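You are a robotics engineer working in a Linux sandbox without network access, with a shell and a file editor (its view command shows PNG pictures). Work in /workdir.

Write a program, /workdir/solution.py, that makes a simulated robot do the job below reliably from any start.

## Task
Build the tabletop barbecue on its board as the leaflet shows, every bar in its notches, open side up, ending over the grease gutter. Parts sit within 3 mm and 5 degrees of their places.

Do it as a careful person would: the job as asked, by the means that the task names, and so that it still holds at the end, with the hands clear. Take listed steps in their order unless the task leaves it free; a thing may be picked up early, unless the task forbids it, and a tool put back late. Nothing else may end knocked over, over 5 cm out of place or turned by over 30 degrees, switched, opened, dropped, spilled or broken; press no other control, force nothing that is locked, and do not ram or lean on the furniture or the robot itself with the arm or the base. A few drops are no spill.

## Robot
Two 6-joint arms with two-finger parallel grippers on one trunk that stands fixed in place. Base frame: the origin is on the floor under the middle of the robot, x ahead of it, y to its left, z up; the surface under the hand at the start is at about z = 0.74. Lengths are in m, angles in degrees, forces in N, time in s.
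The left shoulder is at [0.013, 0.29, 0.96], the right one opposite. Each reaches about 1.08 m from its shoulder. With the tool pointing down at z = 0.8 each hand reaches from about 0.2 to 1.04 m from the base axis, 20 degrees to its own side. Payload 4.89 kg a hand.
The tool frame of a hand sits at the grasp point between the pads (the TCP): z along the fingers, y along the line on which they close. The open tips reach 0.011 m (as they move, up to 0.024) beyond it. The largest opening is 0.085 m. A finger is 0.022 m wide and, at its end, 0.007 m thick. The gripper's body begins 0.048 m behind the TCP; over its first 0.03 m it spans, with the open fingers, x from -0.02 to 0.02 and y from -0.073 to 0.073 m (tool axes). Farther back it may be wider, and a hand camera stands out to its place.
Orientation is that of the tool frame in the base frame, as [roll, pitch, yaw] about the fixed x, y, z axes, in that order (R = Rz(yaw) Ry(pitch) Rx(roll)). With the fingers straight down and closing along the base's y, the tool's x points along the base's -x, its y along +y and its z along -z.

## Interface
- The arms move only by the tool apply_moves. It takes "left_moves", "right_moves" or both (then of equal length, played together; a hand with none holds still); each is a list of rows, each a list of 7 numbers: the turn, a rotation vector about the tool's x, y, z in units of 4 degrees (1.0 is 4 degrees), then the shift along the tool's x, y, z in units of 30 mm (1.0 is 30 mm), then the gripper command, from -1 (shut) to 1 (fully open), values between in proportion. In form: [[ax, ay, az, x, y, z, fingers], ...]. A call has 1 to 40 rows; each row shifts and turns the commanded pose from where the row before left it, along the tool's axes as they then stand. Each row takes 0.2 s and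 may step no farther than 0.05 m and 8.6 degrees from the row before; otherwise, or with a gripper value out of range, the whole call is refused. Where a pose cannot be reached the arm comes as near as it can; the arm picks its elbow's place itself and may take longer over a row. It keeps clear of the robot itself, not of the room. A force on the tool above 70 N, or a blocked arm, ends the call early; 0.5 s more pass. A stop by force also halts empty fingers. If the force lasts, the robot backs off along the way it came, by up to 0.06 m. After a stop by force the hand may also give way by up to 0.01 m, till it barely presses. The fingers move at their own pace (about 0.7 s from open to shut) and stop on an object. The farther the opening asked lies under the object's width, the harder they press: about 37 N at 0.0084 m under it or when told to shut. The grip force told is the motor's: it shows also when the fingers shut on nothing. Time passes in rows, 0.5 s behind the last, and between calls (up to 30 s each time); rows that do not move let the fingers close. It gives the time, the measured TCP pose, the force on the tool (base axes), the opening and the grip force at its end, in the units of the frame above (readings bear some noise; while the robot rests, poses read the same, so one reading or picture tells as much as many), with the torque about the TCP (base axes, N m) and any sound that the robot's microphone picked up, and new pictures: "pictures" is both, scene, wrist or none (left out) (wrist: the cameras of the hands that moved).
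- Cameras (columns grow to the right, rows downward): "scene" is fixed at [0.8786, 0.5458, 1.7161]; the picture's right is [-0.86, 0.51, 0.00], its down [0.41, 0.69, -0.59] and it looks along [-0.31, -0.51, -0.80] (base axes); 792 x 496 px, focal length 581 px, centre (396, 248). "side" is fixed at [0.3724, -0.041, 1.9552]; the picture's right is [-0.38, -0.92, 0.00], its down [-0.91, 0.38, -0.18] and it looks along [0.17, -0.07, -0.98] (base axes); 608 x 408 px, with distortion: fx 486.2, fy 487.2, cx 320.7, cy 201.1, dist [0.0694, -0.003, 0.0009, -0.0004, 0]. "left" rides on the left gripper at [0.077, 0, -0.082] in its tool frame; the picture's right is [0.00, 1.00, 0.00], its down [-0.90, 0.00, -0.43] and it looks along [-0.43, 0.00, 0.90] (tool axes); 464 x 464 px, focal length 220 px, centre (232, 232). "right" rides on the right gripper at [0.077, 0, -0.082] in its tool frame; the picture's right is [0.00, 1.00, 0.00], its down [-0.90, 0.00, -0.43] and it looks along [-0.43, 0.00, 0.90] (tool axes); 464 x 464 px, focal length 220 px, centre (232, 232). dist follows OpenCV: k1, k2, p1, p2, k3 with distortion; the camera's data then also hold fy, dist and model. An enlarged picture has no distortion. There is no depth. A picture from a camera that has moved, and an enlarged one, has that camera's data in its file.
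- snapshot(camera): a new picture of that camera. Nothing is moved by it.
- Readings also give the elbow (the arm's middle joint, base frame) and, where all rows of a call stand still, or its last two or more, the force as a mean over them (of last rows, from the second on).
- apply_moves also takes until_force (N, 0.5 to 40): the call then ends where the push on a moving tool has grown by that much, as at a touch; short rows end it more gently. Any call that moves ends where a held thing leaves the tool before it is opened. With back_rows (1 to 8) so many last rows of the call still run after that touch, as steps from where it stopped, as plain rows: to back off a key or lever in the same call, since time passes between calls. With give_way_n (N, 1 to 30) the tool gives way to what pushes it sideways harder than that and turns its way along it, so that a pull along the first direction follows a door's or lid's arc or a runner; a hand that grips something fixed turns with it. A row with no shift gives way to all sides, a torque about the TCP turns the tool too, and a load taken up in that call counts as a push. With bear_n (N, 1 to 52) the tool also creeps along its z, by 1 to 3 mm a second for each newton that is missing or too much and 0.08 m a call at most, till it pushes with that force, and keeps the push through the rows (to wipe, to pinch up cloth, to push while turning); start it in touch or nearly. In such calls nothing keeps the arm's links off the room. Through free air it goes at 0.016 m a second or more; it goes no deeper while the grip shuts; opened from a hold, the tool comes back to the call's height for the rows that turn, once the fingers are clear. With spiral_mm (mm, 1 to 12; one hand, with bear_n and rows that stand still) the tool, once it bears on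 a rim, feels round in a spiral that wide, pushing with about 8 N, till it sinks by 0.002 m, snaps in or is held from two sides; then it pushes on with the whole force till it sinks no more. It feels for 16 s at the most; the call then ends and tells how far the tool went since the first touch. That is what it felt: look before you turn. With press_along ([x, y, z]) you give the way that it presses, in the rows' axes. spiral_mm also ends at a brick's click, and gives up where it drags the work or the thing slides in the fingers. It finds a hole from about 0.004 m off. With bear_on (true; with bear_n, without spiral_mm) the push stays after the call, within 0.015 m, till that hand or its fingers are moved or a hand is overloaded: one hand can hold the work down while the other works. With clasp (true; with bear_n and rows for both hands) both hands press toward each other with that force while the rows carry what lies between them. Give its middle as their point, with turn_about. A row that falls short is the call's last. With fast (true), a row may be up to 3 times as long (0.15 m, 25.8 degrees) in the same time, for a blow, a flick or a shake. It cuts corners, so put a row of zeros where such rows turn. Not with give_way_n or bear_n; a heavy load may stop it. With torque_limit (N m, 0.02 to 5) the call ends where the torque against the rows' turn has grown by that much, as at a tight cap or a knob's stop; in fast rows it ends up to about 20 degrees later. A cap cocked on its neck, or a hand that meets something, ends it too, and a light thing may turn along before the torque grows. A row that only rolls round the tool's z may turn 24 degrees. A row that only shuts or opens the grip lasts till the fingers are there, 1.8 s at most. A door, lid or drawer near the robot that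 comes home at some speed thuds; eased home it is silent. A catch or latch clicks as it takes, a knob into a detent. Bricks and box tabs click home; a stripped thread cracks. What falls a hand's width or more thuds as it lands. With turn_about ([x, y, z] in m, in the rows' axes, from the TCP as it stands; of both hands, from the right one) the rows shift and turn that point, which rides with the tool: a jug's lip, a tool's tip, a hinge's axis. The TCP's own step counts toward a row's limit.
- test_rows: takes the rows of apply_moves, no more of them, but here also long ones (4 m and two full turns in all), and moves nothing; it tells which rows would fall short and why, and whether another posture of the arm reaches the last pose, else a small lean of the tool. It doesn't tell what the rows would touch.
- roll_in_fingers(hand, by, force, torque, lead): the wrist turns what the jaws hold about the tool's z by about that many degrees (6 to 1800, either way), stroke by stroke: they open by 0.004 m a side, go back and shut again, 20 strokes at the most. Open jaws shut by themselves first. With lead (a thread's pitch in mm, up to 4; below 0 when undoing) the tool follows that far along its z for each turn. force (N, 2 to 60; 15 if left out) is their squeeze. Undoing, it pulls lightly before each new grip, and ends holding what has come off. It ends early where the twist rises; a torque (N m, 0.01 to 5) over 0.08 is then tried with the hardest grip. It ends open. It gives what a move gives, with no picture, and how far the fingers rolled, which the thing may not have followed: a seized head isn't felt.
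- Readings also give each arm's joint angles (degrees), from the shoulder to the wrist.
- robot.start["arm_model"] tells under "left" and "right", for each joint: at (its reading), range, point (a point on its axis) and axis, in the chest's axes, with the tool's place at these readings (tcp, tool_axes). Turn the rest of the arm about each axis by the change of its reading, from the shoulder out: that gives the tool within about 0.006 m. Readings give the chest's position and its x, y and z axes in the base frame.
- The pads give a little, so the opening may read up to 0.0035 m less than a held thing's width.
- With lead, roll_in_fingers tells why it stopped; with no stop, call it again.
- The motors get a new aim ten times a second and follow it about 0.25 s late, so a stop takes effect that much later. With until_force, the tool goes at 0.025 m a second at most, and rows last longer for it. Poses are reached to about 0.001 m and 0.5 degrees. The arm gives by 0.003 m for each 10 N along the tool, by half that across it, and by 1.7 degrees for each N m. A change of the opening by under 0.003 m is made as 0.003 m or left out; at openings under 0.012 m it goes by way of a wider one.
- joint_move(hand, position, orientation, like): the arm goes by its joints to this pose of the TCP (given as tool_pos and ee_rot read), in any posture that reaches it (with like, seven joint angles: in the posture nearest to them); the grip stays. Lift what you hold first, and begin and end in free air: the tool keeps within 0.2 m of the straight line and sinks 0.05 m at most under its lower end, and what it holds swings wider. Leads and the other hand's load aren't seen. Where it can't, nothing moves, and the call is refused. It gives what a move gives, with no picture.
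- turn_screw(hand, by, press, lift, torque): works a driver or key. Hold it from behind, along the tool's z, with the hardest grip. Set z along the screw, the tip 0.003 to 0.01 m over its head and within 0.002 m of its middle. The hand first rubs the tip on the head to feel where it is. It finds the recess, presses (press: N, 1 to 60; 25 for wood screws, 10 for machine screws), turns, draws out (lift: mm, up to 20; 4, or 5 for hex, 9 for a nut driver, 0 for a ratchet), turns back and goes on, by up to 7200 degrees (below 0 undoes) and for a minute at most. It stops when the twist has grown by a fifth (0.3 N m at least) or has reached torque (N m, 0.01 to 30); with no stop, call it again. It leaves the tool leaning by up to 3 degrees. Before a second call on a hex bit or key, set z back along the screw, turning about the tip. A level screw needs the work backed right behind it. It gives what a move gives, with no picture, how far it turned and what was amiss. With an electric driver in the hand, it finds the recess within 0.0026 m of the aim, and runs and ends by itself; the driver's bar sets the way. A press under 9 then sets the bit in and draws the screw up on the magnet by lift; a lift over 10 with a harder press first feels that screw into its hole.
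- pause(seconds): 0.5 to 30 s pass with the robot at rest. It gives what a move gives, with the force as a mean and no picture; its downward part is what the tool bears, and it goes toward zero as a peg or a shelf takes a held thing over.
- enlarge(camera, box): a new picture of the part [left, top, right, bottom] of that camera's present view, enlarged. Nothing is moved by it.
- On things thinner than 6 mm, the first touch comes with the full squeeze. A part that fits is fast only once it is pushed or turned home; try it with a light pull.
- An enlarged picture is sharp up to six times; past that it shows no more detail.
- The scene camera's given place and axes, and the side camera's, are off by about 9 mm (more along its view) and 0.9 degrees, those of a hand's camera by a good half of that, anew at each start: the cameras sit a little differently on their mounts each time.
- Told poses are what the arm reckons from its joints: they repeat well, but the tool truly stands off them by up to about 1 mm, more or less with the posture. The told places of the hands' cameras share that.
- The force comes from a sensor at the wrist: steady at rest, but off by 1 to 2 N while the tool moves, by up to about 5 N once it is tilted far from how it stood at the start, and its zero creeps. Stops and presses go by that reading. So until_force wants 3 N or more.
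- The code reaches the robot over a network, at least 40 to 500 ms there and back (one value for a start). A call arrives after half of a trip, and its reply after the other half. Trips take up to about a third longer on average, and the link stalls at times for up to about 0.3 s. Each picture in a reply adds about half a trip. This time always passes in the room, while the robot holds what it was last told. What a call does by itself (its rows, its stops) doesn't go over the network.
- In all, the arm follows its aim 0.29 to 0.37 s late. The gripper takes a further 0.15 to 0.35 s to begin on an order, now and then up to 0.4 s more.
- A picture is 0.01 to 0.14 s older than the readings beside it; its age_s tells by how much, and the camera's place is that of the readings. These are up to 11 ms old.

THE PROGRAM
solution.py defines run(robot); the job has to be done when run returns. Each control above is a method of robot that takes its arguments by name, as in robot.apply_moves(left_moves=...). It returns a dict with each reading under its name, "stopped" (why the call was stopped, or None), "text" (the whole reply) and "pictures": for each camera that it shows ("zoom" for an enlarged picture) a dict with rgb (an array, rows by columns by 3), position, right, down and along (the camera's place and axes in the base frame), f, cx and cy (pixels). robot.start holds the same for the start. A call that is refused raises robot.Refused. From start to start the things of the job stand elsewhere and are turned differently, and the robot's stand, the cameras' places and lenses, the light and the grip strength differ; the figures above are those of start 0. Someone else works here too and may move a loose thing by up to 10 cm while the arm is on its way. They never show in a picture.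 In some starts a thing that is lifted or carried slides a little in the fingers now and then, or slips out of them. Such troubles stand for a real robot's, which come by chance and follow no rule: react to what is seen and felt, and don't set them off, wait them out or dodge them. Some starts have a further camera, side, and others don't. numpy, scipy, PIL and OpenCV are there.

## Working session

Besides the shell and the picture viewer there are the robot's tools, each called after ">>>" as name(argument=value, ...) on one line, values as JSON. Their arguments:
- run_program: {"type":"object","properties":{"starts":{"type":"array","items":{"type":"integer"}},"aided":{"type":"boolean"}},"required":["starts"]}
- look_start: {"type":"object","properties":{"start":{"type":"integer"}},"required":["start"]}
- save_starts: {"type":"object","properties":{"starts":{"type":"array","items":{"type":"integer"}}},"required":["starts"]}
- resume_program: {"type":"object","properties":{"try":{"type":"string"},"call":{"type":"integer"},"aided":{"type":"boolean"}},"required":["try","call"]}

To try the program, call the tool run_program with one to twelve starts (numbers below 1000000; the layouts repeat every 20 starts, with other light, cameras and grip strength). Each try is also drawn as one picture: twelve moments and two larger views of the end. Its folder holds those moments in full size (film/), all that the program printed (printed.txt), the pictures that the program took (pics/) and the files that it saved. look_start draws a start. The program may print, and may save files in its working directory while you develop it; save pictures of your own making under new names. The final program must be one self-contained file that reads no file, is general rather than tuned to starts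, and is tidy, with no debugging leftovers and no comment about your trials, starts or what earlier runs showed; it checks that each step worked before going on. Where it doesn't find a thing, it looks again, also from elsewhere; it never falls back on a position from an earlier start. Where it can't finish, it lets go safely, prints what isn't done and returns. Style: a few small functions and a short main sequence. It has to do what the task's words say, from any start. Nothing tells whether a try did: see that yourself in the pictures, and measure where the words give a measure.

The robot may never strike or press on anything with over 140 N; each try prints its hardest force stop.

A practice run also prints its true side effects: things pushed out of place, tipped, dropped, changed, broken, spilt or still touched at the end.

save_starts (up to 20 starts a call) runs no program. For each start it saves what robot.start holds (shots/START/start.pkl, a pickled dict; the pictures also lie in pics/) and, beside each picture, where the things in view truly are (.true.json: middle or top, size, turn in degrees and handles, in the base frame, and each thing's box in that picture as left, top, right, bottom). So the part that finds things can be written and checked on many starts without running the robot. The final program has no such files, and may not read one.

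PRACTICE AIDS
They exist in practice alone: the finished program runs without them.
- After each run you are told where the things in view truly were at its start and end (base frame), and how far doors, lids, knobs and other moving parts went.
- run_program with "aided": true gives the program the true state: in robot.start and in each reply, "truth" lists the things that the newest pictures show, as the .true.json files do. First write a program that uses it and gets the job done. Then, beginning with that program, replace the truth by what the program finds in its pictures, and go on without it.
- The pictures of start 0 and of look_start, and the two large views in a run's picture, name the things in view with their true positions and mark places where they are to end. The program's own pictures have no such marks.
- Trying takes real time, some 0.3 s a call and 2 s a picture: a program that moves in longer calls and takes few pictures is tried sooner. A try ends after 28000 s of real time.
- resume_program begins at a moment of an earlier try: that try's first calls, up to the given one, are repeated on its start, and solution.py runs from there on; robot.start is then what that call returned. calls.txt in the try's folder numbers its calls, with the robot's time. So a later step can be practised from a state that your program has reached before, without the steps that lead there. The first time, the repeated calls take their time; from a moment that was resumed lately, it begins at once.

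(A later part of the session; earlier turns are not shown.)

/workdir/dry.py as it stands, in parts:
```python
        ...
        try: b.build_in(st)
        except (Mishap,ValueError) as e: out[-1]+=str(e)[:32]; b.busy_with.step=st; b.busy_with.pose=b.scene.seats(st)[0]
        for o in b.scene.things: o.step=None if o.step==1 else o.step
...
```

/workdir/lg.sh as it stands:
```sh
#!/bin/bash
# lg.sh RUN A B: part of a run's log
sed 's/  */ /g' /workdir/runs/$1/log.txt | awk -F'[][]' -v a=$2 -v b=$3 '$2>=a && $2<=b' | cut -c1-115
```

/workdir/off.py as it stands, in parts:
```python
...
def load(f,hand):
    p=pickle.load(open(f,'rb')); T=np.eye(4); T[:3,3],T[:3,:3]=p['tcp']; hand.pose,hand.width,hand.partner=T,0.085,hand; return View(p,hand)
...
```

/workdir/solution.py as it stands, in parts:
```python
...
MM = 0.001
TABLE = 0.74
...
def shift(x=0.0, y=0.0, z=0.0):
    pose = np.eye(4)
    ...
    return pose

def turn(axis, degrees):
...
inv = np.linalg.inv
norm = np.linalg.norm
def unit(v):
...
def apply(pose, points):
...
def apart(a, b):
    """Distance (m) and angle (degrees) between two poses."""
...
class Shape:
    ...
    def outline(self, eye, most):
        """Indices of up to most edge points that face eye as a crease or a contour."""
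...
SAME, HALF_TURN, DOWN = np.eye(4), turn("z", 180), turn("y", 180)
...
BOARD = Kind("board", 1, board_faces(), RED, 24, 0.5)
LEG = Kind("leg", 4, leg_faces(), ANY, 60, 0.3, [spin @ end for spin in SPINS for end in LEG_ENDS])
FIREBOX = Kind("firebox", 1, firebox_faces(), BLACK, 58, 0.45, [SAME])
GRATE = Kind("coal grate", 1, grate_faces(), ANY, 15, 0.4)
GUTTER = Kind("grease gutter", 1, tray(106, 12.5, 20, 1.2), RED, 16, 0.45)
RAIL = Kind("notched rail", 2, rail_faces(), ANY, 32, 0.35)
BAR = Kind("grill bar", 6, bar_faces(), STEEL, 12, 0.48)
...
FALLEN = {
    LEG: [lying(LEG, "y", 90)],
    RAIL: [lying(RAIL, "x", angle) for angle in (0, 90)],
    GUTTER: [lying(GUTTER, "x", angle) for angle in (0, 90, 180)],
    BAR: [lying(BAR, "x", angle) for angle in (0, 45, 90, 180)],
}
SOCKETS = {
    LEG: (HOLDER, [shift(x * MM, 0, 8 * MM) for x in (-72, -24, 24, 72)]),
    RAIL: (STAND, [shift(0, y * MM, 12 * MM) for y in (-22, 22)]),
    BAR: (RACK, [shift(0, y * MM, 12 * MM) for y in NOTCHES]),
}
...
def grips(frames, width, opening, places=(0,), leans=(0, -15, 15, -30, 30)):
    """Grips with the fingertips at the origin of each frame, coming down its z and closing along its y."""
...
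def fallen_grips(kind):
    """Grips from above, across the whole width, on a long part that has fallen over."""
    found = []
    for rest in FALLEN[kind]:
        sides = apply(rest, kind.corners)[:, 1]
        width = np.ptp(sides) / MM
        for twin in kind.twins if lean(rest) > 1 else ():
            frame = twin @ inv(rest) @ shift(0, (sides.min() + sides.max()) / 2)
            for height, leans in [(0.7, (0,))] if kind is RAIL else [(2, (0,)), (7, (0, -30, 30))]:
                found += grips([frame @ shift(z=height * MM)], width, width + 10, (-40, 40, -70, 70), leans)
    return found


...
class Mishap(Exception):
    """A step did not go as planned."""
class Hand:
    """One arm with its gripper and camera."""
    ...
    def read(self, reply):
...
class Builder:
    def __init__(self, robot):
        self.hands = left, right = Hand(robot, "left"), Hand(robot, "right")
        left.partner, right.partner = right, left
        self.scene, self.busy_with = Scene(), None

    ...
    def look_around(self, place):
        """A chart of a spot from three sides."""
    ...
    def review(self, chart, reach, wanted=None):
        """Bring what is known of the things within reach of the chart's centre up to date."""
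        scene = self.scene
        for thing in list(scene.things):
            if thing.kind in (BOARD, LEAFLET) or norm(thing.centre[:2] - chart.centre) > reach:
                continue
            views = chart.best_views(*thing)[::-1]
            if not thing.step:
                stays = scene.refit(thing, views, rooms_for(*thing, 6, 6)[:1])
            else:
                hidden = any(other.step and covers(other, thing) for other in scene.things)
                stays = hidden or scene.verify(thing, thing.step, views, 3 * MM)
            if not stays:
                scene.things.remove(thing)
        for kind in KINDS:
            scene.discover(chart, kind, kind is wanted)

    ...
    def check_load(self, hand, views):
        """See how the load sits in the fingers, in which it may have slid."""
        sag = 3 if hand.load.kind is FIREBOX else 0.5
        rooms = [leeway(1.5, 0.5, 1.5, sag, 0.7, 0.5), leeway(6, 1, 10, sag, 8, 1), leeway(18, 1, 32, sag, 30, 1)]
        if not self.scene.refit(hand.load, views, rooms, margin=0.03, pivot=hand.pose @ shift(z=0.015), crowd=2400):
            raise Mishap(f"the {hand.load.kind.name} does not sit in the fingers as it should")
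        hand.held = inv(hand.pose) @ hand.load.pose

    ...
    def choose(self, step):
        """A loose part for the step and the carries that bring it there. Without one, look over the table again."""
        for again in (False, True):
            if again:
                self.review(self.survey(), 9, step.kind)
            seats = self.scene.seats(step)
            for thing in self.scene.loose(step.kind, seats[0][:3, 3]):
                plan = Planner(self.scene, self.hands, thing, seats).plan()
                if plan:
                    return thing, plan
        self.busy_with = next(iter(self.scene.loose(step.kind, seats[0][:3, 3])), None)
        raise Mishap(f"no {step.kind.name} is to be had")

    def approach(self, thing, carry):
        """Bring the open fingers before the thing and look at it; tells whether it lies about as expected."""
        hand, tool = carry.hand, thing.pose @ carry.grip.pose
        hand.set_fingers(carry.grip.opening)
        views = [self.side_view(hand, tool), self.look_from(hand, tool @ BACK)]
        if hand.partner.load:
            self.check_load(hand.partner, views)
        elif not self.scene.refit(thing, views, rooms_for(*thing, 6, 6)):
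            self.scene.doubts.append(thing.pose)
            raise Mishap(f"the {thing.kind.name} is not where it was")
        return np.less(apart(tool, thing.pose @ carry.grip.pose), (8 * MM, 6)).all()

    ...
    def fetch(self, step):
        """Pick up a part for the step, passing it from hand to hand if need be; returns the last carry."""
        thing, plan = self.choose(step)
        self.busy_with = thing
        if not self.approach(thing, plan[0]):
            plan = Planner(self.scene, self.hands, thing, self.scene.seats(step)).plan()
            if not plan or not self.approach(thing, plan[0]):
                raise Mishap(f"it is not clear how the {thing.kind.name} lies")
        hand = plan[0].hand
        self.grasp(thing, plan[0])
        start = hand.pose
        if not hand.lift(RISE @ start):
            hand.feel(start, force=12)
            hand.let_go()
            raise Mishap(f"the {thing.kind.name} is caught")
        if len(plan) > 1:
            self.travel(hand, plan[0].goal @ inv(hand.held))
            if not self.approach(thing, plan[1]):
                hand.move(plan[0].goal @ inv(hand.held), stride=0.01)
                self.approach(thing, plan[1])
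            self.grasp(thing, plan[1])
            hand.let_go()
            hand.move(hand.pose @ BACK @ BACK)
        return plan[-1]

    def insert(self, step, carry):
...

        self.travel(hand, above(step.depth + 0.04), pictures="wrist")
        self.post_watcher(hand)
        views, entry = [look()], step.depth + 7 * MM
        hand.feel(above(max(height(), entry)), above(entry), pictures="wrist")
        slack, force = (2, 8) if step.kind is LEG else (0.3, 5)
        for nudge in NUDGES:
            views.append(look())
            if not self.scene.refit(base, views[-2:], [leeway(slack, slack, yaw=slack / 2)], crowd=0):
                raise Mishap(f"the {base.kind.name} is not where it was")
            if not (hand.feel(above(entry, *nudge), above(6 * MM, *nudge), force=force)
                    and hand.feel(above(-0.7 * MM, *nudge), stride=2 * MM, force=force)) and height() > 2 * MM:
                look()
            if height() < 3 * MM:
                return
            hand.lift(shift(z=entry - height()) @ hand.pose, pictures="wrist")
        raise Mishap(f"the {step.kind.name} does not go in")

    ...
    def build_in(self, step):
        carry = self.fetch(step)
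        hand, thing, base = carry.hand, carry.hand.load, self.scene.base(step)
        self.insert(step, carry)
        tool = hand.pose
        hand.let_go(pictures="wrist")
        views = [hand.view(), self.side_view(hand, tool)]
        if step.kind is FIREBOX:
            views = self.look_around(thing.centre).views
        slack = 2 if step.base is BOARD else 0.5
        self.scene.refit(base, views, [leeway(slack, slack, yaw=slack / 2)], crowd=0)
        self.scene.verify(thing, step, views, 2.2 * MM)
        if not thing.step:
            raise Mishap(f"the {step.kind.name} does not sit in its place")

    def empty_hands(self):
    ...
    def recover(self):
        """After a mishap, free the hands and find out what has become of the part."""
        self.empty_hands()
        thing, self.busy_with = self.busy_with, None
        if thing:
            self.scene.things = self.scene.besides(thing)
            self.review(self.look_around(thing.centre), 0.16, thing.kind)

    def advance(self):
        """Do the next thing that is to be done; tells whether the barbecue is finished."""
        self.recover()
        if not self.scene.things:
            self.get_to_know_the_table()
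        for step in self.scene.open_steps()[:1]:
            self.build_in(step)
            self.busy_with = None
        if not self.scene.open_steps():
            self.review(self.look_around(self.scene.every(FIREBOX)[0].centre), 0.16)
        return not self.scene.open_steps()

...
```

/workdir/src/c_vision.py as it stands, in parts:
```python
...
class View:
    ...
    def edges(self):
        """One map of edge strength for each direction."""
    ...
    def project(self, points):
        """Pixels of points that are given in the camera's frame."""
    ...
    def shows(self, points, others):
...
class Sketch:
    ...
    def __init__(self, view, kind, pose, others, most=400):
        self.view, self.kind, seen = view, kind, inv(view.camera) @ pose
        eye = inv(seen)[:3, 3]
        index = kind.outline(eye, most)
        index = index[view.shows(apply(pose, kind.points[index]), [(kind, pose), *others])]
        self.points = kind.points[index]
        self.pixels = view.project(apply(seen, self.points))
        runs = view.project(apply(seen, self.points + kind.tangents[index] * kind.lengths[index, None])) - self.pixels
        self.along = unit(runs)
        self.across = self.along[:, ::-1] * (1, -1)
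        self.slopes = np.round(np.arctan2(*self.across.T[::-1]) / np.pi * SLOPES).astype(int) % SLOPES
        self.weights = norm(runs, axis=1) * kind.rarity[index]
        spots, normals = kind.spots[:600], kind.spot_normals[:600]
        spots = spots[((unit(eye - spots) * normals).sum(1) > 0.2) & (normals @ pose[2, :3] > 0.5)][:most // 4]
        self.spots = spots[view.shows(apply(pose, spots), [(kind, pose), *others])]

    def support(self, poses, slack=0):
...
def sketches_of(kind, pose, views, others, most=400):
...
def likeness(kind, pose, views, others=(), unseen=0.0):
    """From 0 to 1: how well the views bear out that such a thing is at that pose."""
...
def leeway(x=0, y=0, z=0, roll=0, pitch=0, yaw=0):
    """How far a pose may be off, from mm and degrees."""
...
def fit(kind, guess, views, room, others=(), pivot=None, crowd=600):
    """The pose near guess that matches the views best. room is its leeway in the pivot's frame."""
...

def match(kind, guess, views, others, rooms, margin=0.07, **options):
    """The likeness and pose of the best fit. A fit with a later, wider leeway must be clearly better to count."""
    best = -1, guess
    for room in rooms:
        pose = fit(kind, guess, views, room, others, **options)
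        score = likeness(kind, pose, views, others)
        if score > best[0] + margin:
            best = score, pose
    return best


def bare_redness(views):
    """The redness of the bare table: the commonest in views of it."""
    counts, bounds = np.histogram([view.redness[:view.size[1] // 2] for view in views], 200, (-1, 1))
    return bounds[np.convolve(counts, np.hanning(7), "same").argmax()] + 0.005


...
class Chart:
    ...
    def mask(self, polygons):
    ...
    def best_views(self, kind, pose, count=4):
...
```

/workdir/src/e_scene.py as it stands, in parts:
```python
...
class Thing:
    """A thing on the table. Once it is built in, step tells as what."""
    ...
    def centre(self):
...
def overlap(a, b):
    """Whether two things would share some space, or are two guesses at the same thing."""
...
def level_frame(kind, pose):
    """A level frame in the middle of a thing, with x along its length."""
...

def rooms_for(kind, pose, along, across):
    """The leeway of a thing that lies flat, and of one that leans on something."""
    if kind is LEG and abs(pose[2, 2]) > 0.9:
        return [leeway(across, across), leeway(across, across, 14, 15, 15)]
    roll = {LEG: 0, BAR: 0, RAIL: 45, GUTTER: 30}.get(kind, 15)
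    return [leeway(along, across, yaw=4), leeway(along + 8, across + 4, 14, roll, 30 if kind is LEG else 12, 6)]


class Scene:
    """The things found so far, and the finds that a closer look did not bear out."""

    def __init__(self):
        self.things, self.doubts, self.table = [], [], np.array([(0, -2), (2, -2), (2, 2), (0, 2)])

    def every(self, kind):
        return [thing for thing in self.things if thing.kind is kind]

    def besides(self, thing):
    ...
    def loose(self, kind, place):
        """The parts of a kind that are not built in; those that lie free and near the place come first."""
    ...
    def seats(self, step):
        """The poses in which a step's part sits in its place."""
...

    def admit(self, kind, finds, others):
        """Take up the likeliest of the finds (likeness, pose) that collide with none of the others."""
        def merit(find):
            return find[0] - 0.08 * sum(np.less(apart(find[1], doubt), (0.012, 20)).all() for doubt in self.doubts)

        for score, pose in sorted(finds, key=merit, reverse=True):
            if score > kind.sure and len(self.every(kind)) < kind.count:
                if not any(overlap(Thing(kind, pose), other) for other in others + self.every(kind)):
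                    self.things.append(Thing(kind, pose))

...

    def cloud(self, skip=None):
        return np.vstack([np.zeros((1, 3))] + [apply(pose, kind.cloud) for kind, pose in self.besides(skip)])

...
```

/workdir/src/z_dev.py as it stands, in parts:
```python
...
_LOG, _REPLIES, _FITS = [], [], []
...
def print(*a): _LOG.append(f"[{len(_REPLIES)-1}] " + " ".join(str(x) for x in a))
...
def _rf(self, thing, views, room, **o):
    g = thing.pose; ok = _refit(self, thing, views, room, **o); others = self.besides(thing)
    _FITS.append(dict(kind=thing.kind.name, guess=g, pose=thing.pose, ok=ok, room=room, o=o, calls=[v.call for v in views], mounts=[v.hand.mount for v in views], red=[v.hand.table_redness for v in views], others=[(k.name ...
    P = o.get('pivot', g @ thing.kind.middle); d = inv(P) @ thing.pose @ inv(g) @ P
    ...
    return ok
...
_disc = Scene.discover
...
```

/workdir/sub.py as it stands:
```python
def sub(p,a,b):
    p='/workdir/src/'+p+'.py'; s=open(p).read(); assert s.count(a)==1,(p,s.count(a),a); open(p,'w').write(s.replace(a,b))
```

```bash
cd /workdir && cp -r src src_v2 && python3 - <<'EOF'
from sub import sub
# ---- vision
sub('c_vision','''        self.view, self.kind, seen = view, kind, inv(view.camera) @ pose
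        eye = inv(seen)[:3, 3]
        index = kind.outline(eye, most)
        index = index[view.shows(apply(pose, kind.points[index]), [(kind, pose), *others])]
        self.points = kind.points[index]
        self.pixels = view.project(apply(seen, self.points))
        runs = view.project(apply(seen, self.points + kind.tangents[index] * kind.lengths[index, None])) - self.pixels
        self.along = unit(runs)
''','''        self.view, self.kind, self.pose, self.solids = view, kind, pose, [(kind, pose), *others]
        self.seen = seen = inv(view.camera) @ pose
        eye = inv(seen)[:3, 3]
        index = kind.outline(eye, most)
        index = index[view.shows(apply(pose, kind.points[index]), self.solids)]
        self.points = kind.points[index]
        self.pixels = view.project(apply(seen, self.points))
        self.runs = view.project(apply(seen, self.points + kind.tangents[index] * kind.lengths[index, None])) - self.pixels
        self.along = unit(self.runs)
''')
sub('c_vision','''        self.weights = norm(runs, axis=1) * kind.rarity[index]
        spots, normals = kind.spots[:600], kind.spot_normals[:600]
        spots = spots[((unit(eye - spots) * normals).sum(1) > 0.2) & (normals @ pose[2, :3] > 0.5)][:most // 4]
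        self.spots = spots[view.shows(apply(pose, spots), [(kind, pose), *others])]
''','''        self.weights = norm(self.runs, axis=1) * kind.rarity[index]
        self.facing = (unit(eye - kind.spots[:800]) * kind.spot_normals[:800]).sum(1)
        spots = kind.spots[:800][(self.facing > 0.2) & (kind.spot_normals[:800] @ pose[2, :3] > 0.5)][:most // 4]
        self.spots = spots[view.shows(apply(pose, spots), self.solids)]

    def coverage(self):
        """The share of the picture's edges on the thing that the sketch accounts for."""
        view, index = self.view, np.flatnonzero(self.facing > 0)
        index = index[view.shows(apply(self.pose, self.kind.spots[index]), self.solids)]
        u, v = np.rint(view.project(apply(self.seen, self.kind.spots[index]))).astype(int).T
        strokes = np.rint(self.pixels[:, None] + self.runs[:, None] * [[-0.5], [0.5]]).astype(np.int32)
        drawing = cv2.polylines(np.ones(view.size[::-1], np.uint8), strokes, False, 0)
        strengths = view.edges[:, v, u].max(0) * self.facing[index]
        return strengths @ (cv2.distanceTransform(drawing, cv2.DIST_L2, 3)[v, u] < 1.8) / (strengths.sum() + 1)
''')
s=open('src/c_vision.py').read()
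old=s[s.index('def match('):s.index('def bare_redness')]
sub('c_vision',old,'''def match(kind, trials, views, others, **options):
    """The merit and pose of the best fit. Each trial is a guess, its leeway and a handicap."""
    finds = []
    for guess, room, handicap in trials:
        pose = fit(kind, guess, views, room, others, **options)
        sketches = sketches_of(kind, pose, views, others, 2000) if kind in FALLEN else []
        coverage = np.average([s.coverage() for s in sketches], 0, [s.weights.sum() for s in sketches]) if sketches else 1
        finds.append((likeness(kind, pose, views, others) * coverage - handicap, pose))
    return max(finds, key=lambda find: find[0])


''')
# ---- scene
s=open('src/e_scene.py').read()
old=s[s.index('def rooms_for('):s.index('class Scene')]
sub('e_scene',old,'''def trials_for(kind, pose, along, across):
    """Trials for a thing that lies as supposed, that leans on something, and that has rolled over."""
    if kind is LEG and abs(pose[2, 2]) > 0.9:
        return [(pose, leeway(across, across), 0), (pose, leeway(across, across, 14, 15, 15), 0.07)]
    roll = {LEG: 0, BAR: 0, RAIL: 45, GUTTER: 30}.get(kind, 15)
    rolls = {BAR: range(45, 360, 45), GUTTER: (90, 180, 270), RAIL: (180,)}.get(kind, ())
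    return [(pose, leeway(along, across, yaw=4), 0),
            (pose, leeway(along + 8, across + 4, 14, roll, 30 if kind is LEG else 12, 6), 0.07),
            *((pose @ kind.middle @ turn("x", angle) @ inv(kind.middle), leeway(along, across, 5, 0, 1, 4), 0.04)
              for angle in rolls)]


''')
old=s[s.index('    def admit('):s.index('    def cloud(')]
sub('e_scene',old,'''    def bears(self, kind, pose):
        """Whether the table or the known things hold a thing up on both sides of its middle."""
        points = apply(pose, kind.cloud)
        borne = (points[:, 2] < TABLE + 6 * MM) | (cKDTree(self.cloud()).query(points, distance_upper_bound=7 * MM)[0] < 1)
        along = apply(inv(level_frame(kind, pose)), points[borne])[:, 0]
        return along.min(initial=1) < 0.015 and along.max(initial=-1) > -0.015

    def examine(self, chart, kind, guess, across, leaning):
        """The merit of a guess, below zero if the views do not bear it out, and the thing."""
        views = chart.best_views(kind, guess)
        merit, pose = match(kind, trials_for(kind, guess, 12, across)[:1 + leaning], views, self.things,
                            pivot=level_frame(kind, guess))
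        in_sight = sum(view.shows(apply(pose, kind.spots[:60]), self.things).mean() for view in views)
        if likeness(kind, pose, views, self.things) < kind.sure or (leaning and in_sight < 1.2):
            merit = -1
        doubts = sum(np.less(apart(pose, doubt), (0.012, 20)).all() for doubt in self.doubts)
        return merit * 0.85 ** doubts * (1 if self.bears(kind, pose) else 0.7), Thing(kind, pose)

    def admit(self, finds, others):
        """Take up the best of the finds that collide with none of the others."""
        for merit, thing in sorted(finds, key=lambda find: -find[0]):
            alike = self.every(thing.kind)
            if merit > 0 and len(alike) < thing.kind.count and not any(overlap(thing, other) for other in others + alike):
                self.things.append(thing)

    def discover(self, chart, kind, fallen=False):
        """Add the missing things of a kind that the chart's views show, first those in their sockets."""
        holder, sockets = SOCKETS.get(kind, (None, []))
        if len(self.every(kind)) < kind.count:
            self.admit([self.examine(chart, kind, thing.pose @ socket, 4, False)
                        for thing in self.every(holder) for socket in sockets], [])
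        if len(self.every(kind)) < kind.count:
            self.admit([self.examine(chart, kind, guess, 7, fallen or kind is BAR)
                        for guess in self.guesses(chart, kind, fallen)], self.things)

    def refit(self, thing, views, trials, **options):
        """Correct a thing's pose; tells whether the views, and the newest by itself, show it there."""
        kind, others = thing.kind, self.besides(thing)
        pose = match(kind, trials, views, others, **{"pivot": level_frame(*thing), **options})[1]
        if min(likeness(kind, pose, views, others), 1.3 * likeness(kind, pose, views[-1:], others, unseen=1)) < kind.sure:
            return False
        thing.pose = pose
        return True

    def refine(self, thing, views, slack):
        """Like refit, for a thing whose pose is already known to slack mm."""
        return self.refit(thing, views, [(thing.pose, leeway(slack, slack, yaw=slack / 2), 0)], crowd=0)

    def verify(self, thing, step, views, tolerance):
        """Note whether a part sits in the place of a step; tells whether the views show it near there at all."""
        kind = thing.kind
        thing.pose = seat = min(self.seats(step), key=lambda seat: apart(seat, thing.pose)[1])
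        seen = self.refit(thing, views, [(*trial[:2], 1.4 * trial[2]) for trial in trials_for(kind, seat, 6, 4)])
        fits = seen and np.less(apart(seat @ kind.middle, thing.pose @ kind.middle), (tolerance, 3.5)).all()
        thing.step = step if fits else None
        return seen

    def follow_board(self, chart):
        """If the chart shows the board elsewhere, move it there with all that is built on it."""
        board = self.every(BOARD)[0]
        guesses = [board.pose] + [pose for _, pose in chart.guesses(BOARD, shift(z=TABLE), chart.mask([self.table]), 3)]
        finds = [match(BOARD, [(guess, leeway(8, 8, yaw=3), 0)], chart.best_views(BOARD, guess), ()) for guess in guesses]
        merit, pose = max(finds, key=lambda find: find[0])
        pose = min((pose @ twin for twin in BOARD.twins), key=lambda pose: apart(pose, board.pose)[1])
        if merit > BOARD.sure / 3 and not np.less(apart(pose, board.pose), (2 * MM, 1)).all():
            motion = pose @ inv(board.pose)
            for thing in self.things:
                thing.pose = motion @ thing.pose if thing.step or thing is board else thing.pose

''')
# ---- job
sub('g_job','rooms_for(*thing, 6, 6)[:1]','trials_for(*thing, 6, 6)[:1]')
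sub('g_job','views, rooms_for(*thing, 6, 6)):','views, trials_for(*thing, 6, 6)):')
sub('g_job','''        if not self.scene.refit(hand.load, views, rooms, margin=0.03, pivot=hand.pose @ shift(z=0.015), crowd=2400):''',
'''        trials = [(hand.load.pose, room, 0.025 * rank) for rank, room in enumerate(rooms)]
        if not self.scene.refit(hand.load, views, trials, pivot=hand.pose @ shift(z=0.015), crowd=2400):''')
sub('g_job','''            if not self.scene.refit(base, views[-2:], [leeway(slack, slack, yaw=slack / 2)], crowd=0):
''','''            if not (self.scene.refine(base, views[-2:], slack) or self.scene.refine(base, [hand.partner.view()], slack)):
                self.unsure.append(self.scene.every(BOARD)[0])
''')
sub('g_job','''        slack = 2 if step.base is BOARD else 0.5
        self.scene.refit(base, views, [leeway(slack, slack, yaw=slack / 2)], crowd=0)
''','''        self.scene.refine(base, views, 2 if step.base is BOARD else 0.5)
''')
sub('g_job','self.scene, self.busy_with = Scene(), None','self.scene, self.unsure = Scene(), []')
sub('g_job','self.busy_with = next(iter(self.scene.loose(step.kind, seats[0][:3, 3])), None)','self.unsure = self.scene.loose(step.kind, seats[0][:3, 3])[:1]')
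sub('g_job','        self.busy_with = thing\n','        self.unsure = [thing]\n')
sub('g_job','''            self.build_in(step)
            self.busy_with = None''','''            self.build_in(step)
            self.unsure = []''')
sub('g_job','''        """After a mishap, free the hands and find out what has become of the part."""
        self.empty_hands()
        thing, self.busy_with = self.busy_with, None
        if thing:
            self.scene.things = self.scene.besides(thing)
            self.review(self.look_around(thing.centre), 0.16, thing.kind)
''','''        """After a mishap, free the hands and find out what has become of the things concerned."""
        self.empty_hands()
        while self.unsure:
            thing = self.unsure.pop()
            chart = self.look_around(thing.centre)
            if thing.kind is BOARD:
                self.scene.follow_board(chart)
            else:
                self.scene.things = self.scene.besides(thing)
            self.review(chart, 0.16, thing.kind)
''')
sub('g_job','''            chart = self.look_around(thing.centre)
            if thing.kind is BOARD:
                self.scene.follow_board(chart)
            else:
                self.scene.things = self.scene.besides(thing)
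''','''            if thing.kind is not BOARD:
                self.scene.things = self.scene.besides(thing)
            chart = self.look_around(thing.centre)
            if thing.kind is BOARD:
                self.scene.follow_board(chart)
''')
sub('g_job','''        raise Mishap(f"the {step.kind.name} does not go in")''','''        self.unsure.append(self.scene.every(BOARD)[0])
        raise Mishap(f"the {step.kind.name} does not go in")''')
# ---- grips
sub('b_parts','''            for height, leans in [(0.7, (0,))] if kind is RAIL else [(2, (0,)), (7, (0, -30, 30))]:
                found += grips([frame @ shift(z=height * MM)], width, width + 10, (-40, 40, -70, 70), leans)
''','''            for height, leans in [(-5, (0,)), (0.5, (0,)), (-1, (-30, 30)), (5, (-30, 30))][:4 - (kind is RAIL)]:
                found += grips([frame @ shift(z=height * MM)], width, width + 7, (-40, 40, -70, 70), leans)
''')
sub('z_dev','room=room, o=o','o=o')
EOF
sed -i 's/b.busy_with/b.unsure[0]/g' dry.py
cat >> src/z_dev.py <<'EOF'
EOF
cat > src/z_drop.py.off <<'EOF'
# ---- practice only: lose parts on purpose, and get beliefs wrong on purpose
_P = {LEG: 0.4, FIREBOX: 0.3, GRATE: 0.3, GUTTER: 0.6, RAIL: 0.6, BAR: 0.4}
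_S = dict(step=None, budget=None, fails=0, rng=None)
_bi = Builder.build_in
class _Quit(Exception): pass
def _build(self, step):
    if _S['rng'] is None: _S['rng'] = np.random.default_rng(int(self.hands[0].robot.start['pictures']['scene']['rgb'].sum()))
    r = _S['rng']
    if _S['step'] is not step:
        _S.update(step=step, fails=0, budget=None)
        if r.random() < _P[step.kind]:
            _S['budget'] = r.uniform(0.02, 0.06) if r.random() < 0.5 or step.kind is FIREBOX else r.uniform(0.06, 0.55)
    else:
        _S['fails'] += 1
        if _S['fails'] > 4: raise _Quit()
    _bi(self, step)
Builder.build_in = _build
_send = Hand.send
def _sd(self, steps, **o):
    if self.load and _S['budget'] is not None:
        for i, s in enumerate(steps):
            _S['budget'] -= norm(s[:3, 3])
            if _S['budget'] < 0:
                _S['budget'] = None; thing = self.load
                if i > 0: _send(self, steps[:i])
                self.load = None; self.opening = self.width + 0.006; _send(self, steps[i:i + 2] + [SAME]); thing.pose = self.pose @ self.held
                print('NOTE DROP', thing.kind.name, thing.centre.round(3)); raise Mishap('dropped on purpose')
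    return _send(self, steps, **o)
Hand.send = _sd
EOF
cat > build.sh <<'EOF'
#!/bin/bash
# build.sh dev|drop|final
cd /workdir; if [ "$1" = final ]; then cat src/[a-y]_*.py > solution.py; else cat src/[a-z]_*.py > solution.py; fi
[ "$1" = drop ] && cat src/z_drop.py.off >> solution.py
python3 -c "import solution" && wc -l solution.py
EOF
python3 dry.py 3 & python3 dry.py f 5; wait; cat t2.py | head -30; python3 t1.py 21 25 30 & python3 t1.py 27 36 37; wait
```

```text
3 l0 l0 l0 l1 l0 r0 r0 r0 r0 r0 r0 r0 r0 r0 r0 2075 10
5 leg90:no leg is to be had leg90:l3 leg90:l3 leg90:r3 l0 l0 ter90:r1l1 ail90:r1l1 ail90:r2l0 bar180:r3l1 bar90:r1l1 bar45:l1 bar45:l1 bar90:r2l0 bar180:r1l1 3104 64
from off import *
def extra(truth):
    L=[T for k,T in truth if k is LEG]; R=[T for k,T in truth if k is RAIL]
    a=L[0].copy(); a[:3,3]=np.mean([T[:3,3] for T in L],0); a[2,3]=TABLE
    b=R[0].copy(); b[:3,3]=np.mean([T[:3,3] for T in R],0); b[2,3]=TABLE
    return truth+[(HOLDER,a),(STAND,b)]
def setup(s):
    d=f'runs/005_start{s}/'; truth=extra([tpose(t) for t in pickle.load(open(d+'truth.pkl','rb'))])
    H={h:types.SimpleNamespace(mount=MOUNT) for h in ('left','right')}
    S={h:[load(d+f's_{h}{i}.pkl',H[h]) for i in range(8)] for h in H}
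    b=truth[0][1]
    for h in H: H[h].table_redness=bare_redness(S[h])
    for h in H:
        vs=[load(d+f'c_{h}{i}.pkl',H[h]) for i in range(3)]+Chart(S[h]).best_views(BOARD,b)
        calibrate(H[h],vs,b)
    return truth,S['left']+S['right']
STARTS=[21,23,25,27,29,30,31,32,35,36,37,39]
if __name__=='__main__':
  for s in STARTS:
    truth,V=setup(s); ch=Chart(V); row=[]
    for kind in (FIREBOX,BAR,STAND,HOLDER,GUTTER,BOARD):
        C=[]
        for k,T in truth:
            if k is not kind: continue
            for v in ch.best_views(k,T):
                sk=Sketch(v,k,T,[t for t in truth if t[1] is not T]); px=v.project(apply(inv(v.camera)@T,sk.spots))
                if not len(px): continue
                L=np.log(v.image+8); g=(abs(v.redness-v.hand.table_redness)<0.03)&(v.image[...,1]>70); L=L-np.median(L[g],0); c=sample(L,px[None])[0]
                C.append(np.c_[c[:,0]-c[:,1],c[:,0]-c[:,2]])
        C=np.vstack(C); q=(np.percentile(C,[10,90],axis=0)*100).round().astype(int); row.append(f'{kind.name[:9]} {q[0,0]}..{q[1,0]}/{q[0,1]}..{q[1,1]}')
27 aflet ok | rebox 1/-0 | grate 1/-0 | older 1/0 | leg 2/0 1/0 0/0 2/0 | stand 1/-0 |  rail 1/-0 1/-0 | utter 1/-0 |  rack ok | l bar 1/0 0/0 1/0 1/-0 1/0 0/-0 [ 0.29 -0.65] [1.12 0.74] 25
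36 aflet ok | rebox 1/-0 | grate 0/-0 | older 0/0 | leg 0/0 1/0 1/0 1/0 | stand 0/0 |  rail 0/0 1/0 | utter 1/-0 |  rack  | l bar 1/0 1/0 1/0 1/0 1/0 0/0 [ 0.29 -0.6 ] [1.12 0.8 ] 29
37 aflet ok | rebox 0/0 | grate 0/-0 | older 0/0 | leg 0/0 0/0 1/0 0/0 | stand 0/-0 |  rail 1/-0 1/-0 | utter 1/-0 |  rack ok | l bar 1/-0 0/0 1/0 1/-0 0/-0 0/-0 [ 0.29 -0.55] [1.12 0.85] 27
1/-0 1.0896625518798828
21 aflet ok | rebox 1/-0 | grate 0/0 | older 0/-0 | leg 1/-0 1/-0 1/-0 1/-0 | stand 0/-0 |  rail 1/0 0/0 | utter 2/1 |  rack ok | l bar 1/0 1/0 1/-0 1/0 1/-0 3/2 [ 0.28 -0.7 ] [1.08 0.7 ] 26
25 aflet ok | rebox 1/-0 | grate 1/0 | older 0/0 | leg 0/0 1/0 1/0 1/0 | stand 1/-0 |  rail 0/-0 1/-0 | utter 0/-0 |  rack  | l bar 13/-0 0/-0 1/-0 0/0 1/-0 1/-0 [ 0.28 -0.6 ] [1.08 0.8 ] 29
30 aflet ok | rebox 1/-0 | grate 1/0 | older 1/-0 | leg 1/-0 1/-0 0/-0 1/-0 | stand 1/0 |  rail 1/0 1/0 | utter 1/0 |  rack  | l bar 0/1 0/0 1/1 1/0 1/0 1/-0 [ 0.29 -0.65] [1.17 0.74] 29
0/1 15.167142629623413
```

```bash
cd /workdir && python3 - <<'EOF'
from sub import sub
sub('e_scene','''    def examine(self, chart, kind, guess, across, leaning):''','''    def examine(self, chart, kind, guess, across, leaning=False, fallen=False):''')
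sub('e_scene','(leaning and in_sight < 1.2)','(fallen and in_sight < 1.2)')
sub('e_scene','(1 if self.bears(kind, pose) else 0.7)','(0.7 if fallen and not self.bears(kind, pose) else 1)')
sub('e_scene','thing.pose @ socket, 4, False)','thing.pose @ socket, 4)')
sub('e_scene','7, fallen or kind is BAR)','7, fallen or kind is BAR, fallen)')
sub('z_dev','''    n = len(self.things); _disc(self, chart, kind, *a)
''','''    n = len(self.things)
    if a and a[0]: _FITS.append(dict(kind=kind.name, o={'disc': 1}, centre=chart.centre, cells=chart.cells, table=self.table, doubts=list(self.doubts), calls=[v.call for v in chart.views], mounts=[v.hand.mount for v in chart.views], red=[v.hand.table_redness for v in chart.views], others=[(k.name, p) for k, p in self.things]))
    _disc(self, chart, kind, *a)
''')
EOF
./build.sh drop
```

```text
1418 solution.py
```

>>> run_program(starts=[0,2,3,5], aided=true)

```text
start 0: the program ran to its end; ended at 425 s after 106 calls; force stops 0; side effects: none; picture: runs/012_start0/film.png
truly, at the start (base frame, m): grill board middle [0.499, -0.048, 0.752], turned -82.0 degrees; grill leg middle [0.748, 0.29, 0.781], turned -73.0 degrees; grill leg middle [0.762, 0.244, 0.781], turned -73.0 degrees; grill leg middle [0.776, 0.198, 0.781], turned -73.0 degrees; grill leg middle [0.79, 0.152, 0.781], turned -73.0 degrees; black firebox middle [0.529, 0.32, 0.769], turned -70.0 degrees; coal grate middle [0.761, -0.03, 0.759], turned -95.0 degrees; notched rail middle [0.621, -0.547, 0.769], turned -25.0 degrees; notched rail middle [0.602, -0.587, 0.769], turned -25.0 degrees; grill bar middle [0.625, -0.271, 0.76], turned -92.0 degrees; grill bar middle [0.624, -0.307, 0.76], turned -92.0 degrees; grill bar middle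 [0.623, -0.343, 0.76], turned -92.0 degrees; grill bar middle [0.622, -0.379, 0.76], turned -92.0 degrees; grill bar middle [0.621, -0.415, 0.76], turned -92.0 degrees; grill bar middle [0.62, -0.451, 0.76], turned -92.0 degrees; copper grease gutter middle [0.827, -0.418, 0.75], turned 126.0 degrees
truly, at the end (base frame, m): grill board middle [0.42, -0.02, 0.752], turned -84.0 degrees; grill leg middle [0.651, 0.343, 0.748], turned 177.0 degrees; grill leg middle [0.531, 0.604, 0.748], turned -26.0 degrees; grill leg middle [0.473, -0.289, 0.773], turned -128.0 degrees; grill leg middle [0.862, 0.027, 0.748], turned -4.0 degrees; black firebox middle [0.529, 0.32, 0.769], turned -70.0 degrees; coal grate middle [0.758, -0.031, 0.759], turned -94.0 degrees; notched rail middle [0.621, -0.547, 0.769], turned -25.0 degrees; notched rail middle [0.602, -0.587, 0.769], turned -25.0 degrees; grill bar middle [0.625, -0.271, 0.76], turned -92.0 degrees; grill bar middle [0.624, -0.307, 0.76], turned -92.0 degrees; grill bar middle [0.623, -0.343, 0.76], turned -92.0 degrees; grill bar middle [0.622, -0.379, 0.76], turned -92.0 degrees; grill bar middle [0.621, -0.415, 0.76], turned -92.0 degrees; grill bar middle [0.62, -0.451, 0.76], turned -92.0 degrees; copper grease gutter middle [0.827, -0.418, 0.75], turned 126.0 degrees
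 raise _Quit()
                        ^^^^^^^^^^^^^
<run_path>._Quit

[106] Traceback (most recent call last):
  File "s 107 cpu 92

start 2: the program ran to its end; ended at 750 s after 222 calls; force stops 0; side effects: none; picture: runs/012_start2/film.png
truly, at the start (base frame, m): grill board middle [0.558, 0.009, 0.752], turned -89.0 degrees; grill leg middle [0.795, 0.344, 0.781], turned -106.0 degrees; grill leg middle [0.781, 0.298, 0.781], turned -106.0 degrees; grill leg middle [0.768, 0.252, 0.781], turned -106.0 degrees; grill leg middle [0.754, 0.206, 0.781], turned -106.0 degrees; black firebox middle [0.529, 0.347, 0.769], turned -97.0 degrees; coal grate middle [0.765, 0.0, 0.759], turned -90.0 degrees; notched rail middle [0.691, -0.463, 0.769], turned -1.0 degrees; notched rail middle [0.69, -0.507, 0.769], turned -1.0 degrees; grill bar middle [0.604, -0.203, 0.76], turned -99.0 degrees; grill bar middle [0.598, -0.238, 0.76], turned -99.0 degrees; grill bar middle [0.593, -0.274, 0.76], turned -99.0 degrees; grill bar middle [0.588, -0.309, 0.76], turned -99.0 degrees; grill bar middle [0.582, -0.345, 0.76], turned -99.0 degrees; grill bar middle [0.627, -0.593, 0.748], turned -63.0 degrees; copper grease gutter middle [0.841, -0.268, 0.75], turned 21.0 degrees
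truly, at the end (base frame, m): grill board middle [0.558, 0.009, 0.752], turned -89.0 degrees; grill leg middle [0.616, 0.136, 0.785], turned -135.0 degrees; grill leg middle [0.695, 0.138, 0.748], turned 57.0 degrees; grill leg middle [0.501, -0.118, 0.785], turned 106.0 degrees; grill leg middle [0.622, -0.115, 0.785], turned -166.0 degrees; black firebox middle [0.529, 0.347, 0.769], turned -97.0 degrees; coal grate middle [0.765, 0.0, 0.759], turned -90.0 degrees; notched rail middle [0.691, -0.463, 0.769], turned -1.0 degrees; notched rail middle [0.69, -0.507, 0.769], turned -1.0 degrees; grill bar middle [0.604, -0.203, 0.76], turned -99.0 degrees; grill bar middle [0.598, -0.238, 0.76], turned -99.0 degrees; grill bar middle [0.593, -0.274, 0.76], turned -99.0 degrees; grill bar middle [0.588, -0.309, 0.76], turned -99.0 degrees; grill bar middle [0.582, -0.345, 0.76], turned -99.0 degrees; grill bar middle [0.627, -0.593, 0.748], turned -63.0 degrees; copper grease gutter middle [0.841, -0.268, 0.75], turned 21.0 degrees
 raise _Quit()
                        ^^^^^^^^^^^^^
<run_path>._Quit

[222] Traceback (most recent call last):
  File "s 223 cpu 168

start 3: the program ran to its end; ended at 337 s after 87 calls; force stops 0; side effects: none; picture: runs/012_start3/film.png
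truly, at the start (base frame, m): grill board middle [0.641, -0.11, 0.752], turned -99.0 degrees; grill leg middle [0.832, 0.281, 0.781], turned -72.0 degrees; grill leg middle [0.846, 0.236, 0.781], turned -72.0 degrees; grill leg middle [0.861, 0.19, 0.781], turned -72.0 degrees; grill leg middle [0.876, 0.144, 0.781], turned -72.0 degrees; black firebox middle [0.613, 0.238, 0.769], turned -175.0 degrees; coal grate middle [0.865, -0.1, 0.759], turned -90.0 degrees; notched rail middle [0.701, -0.592, 0.769], turned 30.0 degrees; notched rail middle [0.723, -0.63, 0.769], turned 30.0 degrees; grill bar middle [0.727, -0.311, 0.76], turned -89.0 degrees; grill bar middle [0.728, -0.347, 0.76], turned -89.0 degrees; grill bar middle [0.728, -0.383, 0.76], turned -89.0 degrees; grill bar middle [0.728, -0.419, 0.76], turned -89.0 degrees; grill bar middle [0.729, -0.455, 0.76], turned -89.0 degrees; grill bar middle [0.729, -0.491, 0.76], turned -89.0 degrees; copper grease gutter middle [0.885, -0.431, 0.75], turned -73.0 degrees
truly, at the end (base frame, m): grill board middle [0.641, -0.11, 0.752], turned -99.0 degrees; grill leg middle [0.832, 0.281, 0.781], turned -72.0 degrees; grill leg middle [0.846, 0.236, 0.781], turned -72.0 degrees; grill leg middle [0.861, 0.19, 0.781], turned -72.0 degrees; grill leg middle [0.547, -0.333, 0.773], turned -100.0 degrees; black firebox middle [0.613, 0.238, 0.769], turned -175.0 degrees; coal grate middle [0.865, -0.1, 0.759], turned -90.0 degrees; notched rail middle [0.701, -0.592, 0.769], turned 30.0 degrees; notched rail middle [0.723, -0.63, 0.769], turned 30.0 degrees; grill bar middle [0.727, -0.311, 0.76], turned -89.0 degrees; grill bar middle [0.728, -0.347, 0.76], turned -89.0 degrees; grill bar middle [0.728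, -0.383, 0.76], turned -89.0 degrees; grill bar middle [0.728, -0.419, 0.76], turned -89.0 degrees; grill bar middle [0.729, -0.455, 0.76], turned -89.0 degrees; grill bar middle [0.729, -0.491, 0.76], turned -89.0 degrees; copper grease gutter middle [0.885, -0.431, 0.75], turned -73.0 degrees
 raise _Quit()
                        ^^^^^^^^^^^^^
<run_path>._Quit

[87] Traceback (most recent call last):
  File "so 88 cpu 66

start 5: the program ran to its end; ended at 411 s after 100 calls; force stops 0; side effects: none; picture: runs/012_start5/film.png
truly, at the start (base frame, m): grill board middle [0.503, 0.088, 0.752], turned -87.0 degrees; grill leg middle [0.787, 0.394, 0.781], turned -79.0 degrees; grill leg middle [0.796, 0.347, 0.781], turned -79.0 degrees; grill leg middle [0.806, 0.3, 0.781], turned -79.0 degrees; grill leg middle [0.815, 0.253, 0.781], turned -79.0 degrees; black firebox middle [0.598, 0.472, 0.769], turned -93.0 degrees; coal grate middle [0.746, 0.051, 0.759], turned -87.0 degrees; notched rail middle [0.548, -0.395, 0.769], turned 7.0 degrees; notched rail middle [0.553, -0.438, 0.769], turned 7.0 degrees; grill bar middle [0.611, -0.116, 0.76], turned -93.0 degrees; grill bar middle [0.609, -0.152, 0.76], turned -93.0 degrees; grill bar middle [0.607, -0.188, 0.76], turned -93.0 degrees; grill bar middle [0.605, -0.224, 0.76], turned -93.0 degrees; grill bar middle [0.603, -0.26, 0.76], turned -93.0 degrees; grill bar middle [0.601, -0.296, 0.76], turned -93.0 degrees; copper grease gutter middle [0.786, -0.197, 0.75], turned -98.0 degrees
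truly, at the end (base frame, m): grill board middle [0.503, 0.088, 0.752], turned -87.0 degrees; grill leg middle [0.787, 0.394, 0.781], turned -79.0 degrees; grill leg middle [0.796, 0.347, 0.781], turned -79.0 degrees; grill leg middle [0.449, -0.014, 0.772], turned -73.0 degrees; grill leg middle [0.569, -0.035, 0.785], turned -86.0 degrees; black firebox middle [0.598, 0.472, 0.769], turned -93.0 degrees; coal grate middle [0.746, 0.051, 0.759], turned -87.0 degrees; notched rail middle [0.548, -0.395, 0.769], turned 7.0 degrees; notched rail middle [0.553, -0.438, 0.769], turned 7.0 degrees; grill bar middle [0.611, -0.116, 0.76], turned -93.0 degrees; grill bar middle [0.609, -0.152, 0.76], turned -93.0 degrees; grill bar middle [0.607, -0.188, 0.76], turned -93.0 degrees; grill bar middle [0.605, -0.224, 0.76], turned -93.0 degrees; grill bar middle [0.603, -0.26, 0.76], turned -93.0 degrees; grill bar middle [0.601, -0.296, 0.76], turned -93.0 degrees; copper grease gutter middle [0.786, -0.197, 0.75], turned -98.0 degrees
 raise _Quit()
                        ^^^^^^^^^^^^^
<run_path>._Quit

[100] Traceback (most recent call last):
  File "s 101 cpu 87
```

```bash
cd /workdir && for s in 0 3 5; do echo == $s; ./lg.sh 012_start$s 26 999 | grep -v -E "fit (firebox|coal|leg hol|grill|notched|rail|bar rack|grease).* True|LACK bar rack"; done; python3 - <<'EOF'
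import pickle
R,_=pickle.load(open('/workdir/runs/012_start0/rec.pkl','rb')); last=None
for i,r in enumerate(R):
    for t in r.get('truth') or []:
        if t['name']=='grill board' and r['pictures']:
            if t['centre']!=last: print(i,t['centre'],r.get('time'),r.get('left_tool_pos'),r.get('right_tool_pos'))
            last=t['centre']
EOF
```

```text
== 0
[28] fit leg True [0.46, 0.49] [-0.1 0.8 0. ] [0. 0. 0.]
[32] NOTE DROP leg [0.79 0.152 0.821]
[32] Trouble: dropped on purpose
[41] fit leg holder False [0.09, 0.15, 0.17] [-0. 0. 0.] [0. 0. 0.]
[41] fit leg False [0.13, 0.12, 0.14] [-0. 0. 0.] [0. 0. 0.]
[41] fit leg False [0.23, 0.14, 0.18] [0. 0. 0.] [0. 0. 0.]
[41] fit leg False [0.17, 0.04, 0.16] [-0. 0. 0.] [0. 0. 0.]
[41] found leg holder [0.75 0.236 0.75 ] 92 0 0.8
[41] found leg [ 0.712 -0.12 0.76 ] 175 90 0.38
[41] found leg [0.753 0.309 0.772] 3 90 0.35
[41] found leg [ 0.786 -0.114 0.772] 175 90 0.33
[41] found leg [ 0.663 -0.098 0.764] 177 98 0.33
[41] NOTE plan leg [('right', 3.0, 16)]
[45] fit leg False [0.07, 0.14] [ 0. -0. -0.] [ 0. -0. 0.]
[45] Trouble: the leg is not where it was
[52] fit leg True [0.35, 0.34, 0.44] [ 0. -8.7 4. ] [-0.6 0. 0. ]
[52] fit leg False [0.21, 0.26, 0.23] [0. 0. 0.] [ 0. 0. -0.]
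[52] found leg [0.751 0.26 0.781] 92 0 0.31
[52] found leg [0.752 0.134 0.76 ] 2 90 0.31
[52] NOTE plan leg [('right', 3.0, 16)]
[55] fit leg False [0.18, 0.27] [ 0. -0. 0.] [-0. 0. 0.]
[55] Trouble: the leg is not where it was
[62] found leg [0.75 0.215 0.781] 92 0 0.33
[62] NOTE plan leg None
[66] fit leg True [0.64, 0.57] [-2. 6. 0.4] [-17.1 -1.9 0. ]
[68] fit leg True [0.52, 0.52] [ 0.1 -0.1 -0. ] [0. 0. 0.]
[74] fit leg HELD True [0.56, 0.61] [ 0.5 -0.4 -1.9] [-0.1 4.7 0. ]
[76] fit leg HELD True [0.54, 0.67] [ 0.1 -0. -0.1] [-0.1 0. 0. ]
[76] fit board False [0.01, 0.0] [-0. 0. 0.] [ 0. 0. -0.]
[77] fit board False [0.14] [-0. 0. 0.] [ 0. 0. -0.]
[77] Trouble: the board is not where it was
[80] STOP stopped in row 21 (left hand): the force on the tool changed by as muc [[0.7, -0.7, 1.2]]
[95] fit grill bar False [0.34, 0.17, 0.61] [-0. 0. 0.] [ 0. 0. -0.]
[95] found leg [0.449 0.005 0.772] 3 90 0.3
[95] found bar rack [ 0.642 -0.363 0.749] 89 0 0.23
[95] found grill bar [ 0.626 -0.457 0.748] 177 0 0.52
[95] NOTE plan leg [('right', 3.0, 16)]
[98] fit leg False [0.13, 0.17] [ 0. 0. -0.] [-0. 0. 0.]
[98] Trouble: the leg is not where it was
[106] found leg [0.751 0.215 0.781] 92 0 0.3
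[106] Traceback (most recent call last):
== 3
[29] fit leg True [0.62, 0.45] [ 0.3 -0.8 0. ] [0. 0. 0.]
[35] fit leg HELD False [0.53, 0.24] [ 0. -0. 0.] [0. 0. 0.]
[35] Trouble: the leg does not sit in the fingers as it should
[38] STOP stopped in row 22 (right hand): the force on the tool changed by as mu [[0.2, 0.4, -0.4]]
[47] found leg [ 0.279 -0.148 0.748] -87 90 0.38
[47] NOTE plan leg [('right', 3.0, 16)]
[50] fit leg False [0.06, 0.09] [0. 0. 0.] [-0. 0. 0.]
[50] Trouble: the leg is not where it was
[57] found leg [ 0.569 -0.344 0.748] 151 90 0.32
[57] NOTE plan leg [('right', 3.0, 16)]
[60] fit leg False [0.09, 0.14] [-0. -0. 0.] [-0. 0. 0.]
[60] Trouble: the leg is not where it was
[67] found leg [ 0.37 -0.174 0.834] 89 90 0.35
[67] NOTE plan leg [('right', 3.0, 16)]
[70] fit leg False [0.02, 0.02] [0. 0. 0.] [-0. 0. 0.]
[70] Trouble: the leg is not where it was
[77] found leg [0.569 0.033 0.772] 170 90 0.32
[77] NOTE plan leg [('right', 3.0, 16)]
[80] fit leg False [0.2, 0.14] [0. 0. 0.] [ 0. 0. -0.]
[80] Trouble: the leg is not where it was
[87] found leg [0.829 0.252 0.772] 112 90 0.39
[87] Traceback (most recent call last):
== 5
[28] fit leg True [0.5, 0.42] [-0.5 0.8 0. ] [0. 0. 0.]
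[34] fit leg HELD True [0.45, 0.56] [ 0.2 -0.5 -0. ] [-0.1 0.4 -0. ]
[36] fit leg HELD True [0.48, 0.58] [-0.1 -0.2 -0.2] [ 0. 0.2 -0. ]
[36] fit board True [0.93, 0.92] [-0.4 -0.4 0. ] [ 0. 0. -0.1]
[42] fit board True [0.92, 0.87] [0.2 0.3 0. ] [0. 0. 0.]
[42] fit leg True [0.59, 0.63] [-0.1 -0.4 0. ] [ 0. 0. -0.]
[42] verify leg True [-0.1 -0.4 -0. ] 0.0
[44] fit leg True [0.47, 0.43] [-0.1 0.1 0. ] [0. 0. 0.]
[49] NOTE DROP leg [ 0.475 -0.014 0.871]
[49] Trouble: dropped on purpose
[58] fit leg True [0.69, 0.72, 0.74] [ 0. -0.8 0. ] [ 0. 0. -0.]
[58] verify leg True [ 0. -0.8 -0. ] 0.0
[58] found leg [0.477 0.217 0.772] -180 90 0.4
[58] found bar rack [ 0.659 -0.218 0.749] 87 0 0.22
[58] NOTE plan leg [('left', 3.0, 16)]
[62] fit leg True [0.3, 0.47] [12. 6.9 6.7] [ 0.1 -0.4 -0. ]
[62] NOTE plan leg None
[62] Trouble: it is not clear how the leg lies
[69] found leg [ 0.48 -0.029 0.772] 103 90 0.33
[69] NOTE plan leg [('left', 3.0, 16)]
[72] fit leg False [0.19, 0.25] [ 0. 0. -0.] [ 0. 0. -0.]
[72] Trouble: the leg is not where it was
[79] fit leg True [0.62, 0.67, 0.72] [-0.2 -0.6 0. ] [ 0. 0. -0.]
[79] verify leg True [-0.2 -0.6 -0. ] 0.0
[79] found leg [0.476 0.215 0.772] -177 90 0.41
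[79] NOTE plan leg [('left', 3.0, 16)]
[82] fit leg False [0.12, 0.09] [0. 0. 0.] [ 0. 0. -0.]
[82] Trouble: the leg is not where it was
[89] found leg [0.591 0.013 0.821] -3 96 0.37
[89] NOTE plan leg [('right', 3.0, 16)]
[93] fit leg False [0.16, 0.21] [0. 0. 0.] [ 0. -0. -0.]
[93] Trouble: the leg is not where it was
[100] fit leg True [0.62, 0.56, 0.61] [ 0.3 -0.1 0. ] [ 0. 0. -0.]
[100] verify leg True [ 0.3 -0.1 -0. ] 0.0
[100] found leg [0.808 0.303 0.781] 101 0 0.44
[100] Traceback (most recent call last):
0 [0.499, -0.048, 0.752] 0.0 [0.6437, 0.0647, 1.0155] [0.6214, -0.4411, 1.0599]
45 [0.468, -0.037, 0.752] 192.7 [0.4219, 0.5811, 1.0415] [0.6275, -0.0964, 0.8207]
48 [0.42, -0.02, 0.752] 201.2 [0.4219, 0.581, 1.0415] [0.6677, -0.0787, 0.9797]
```

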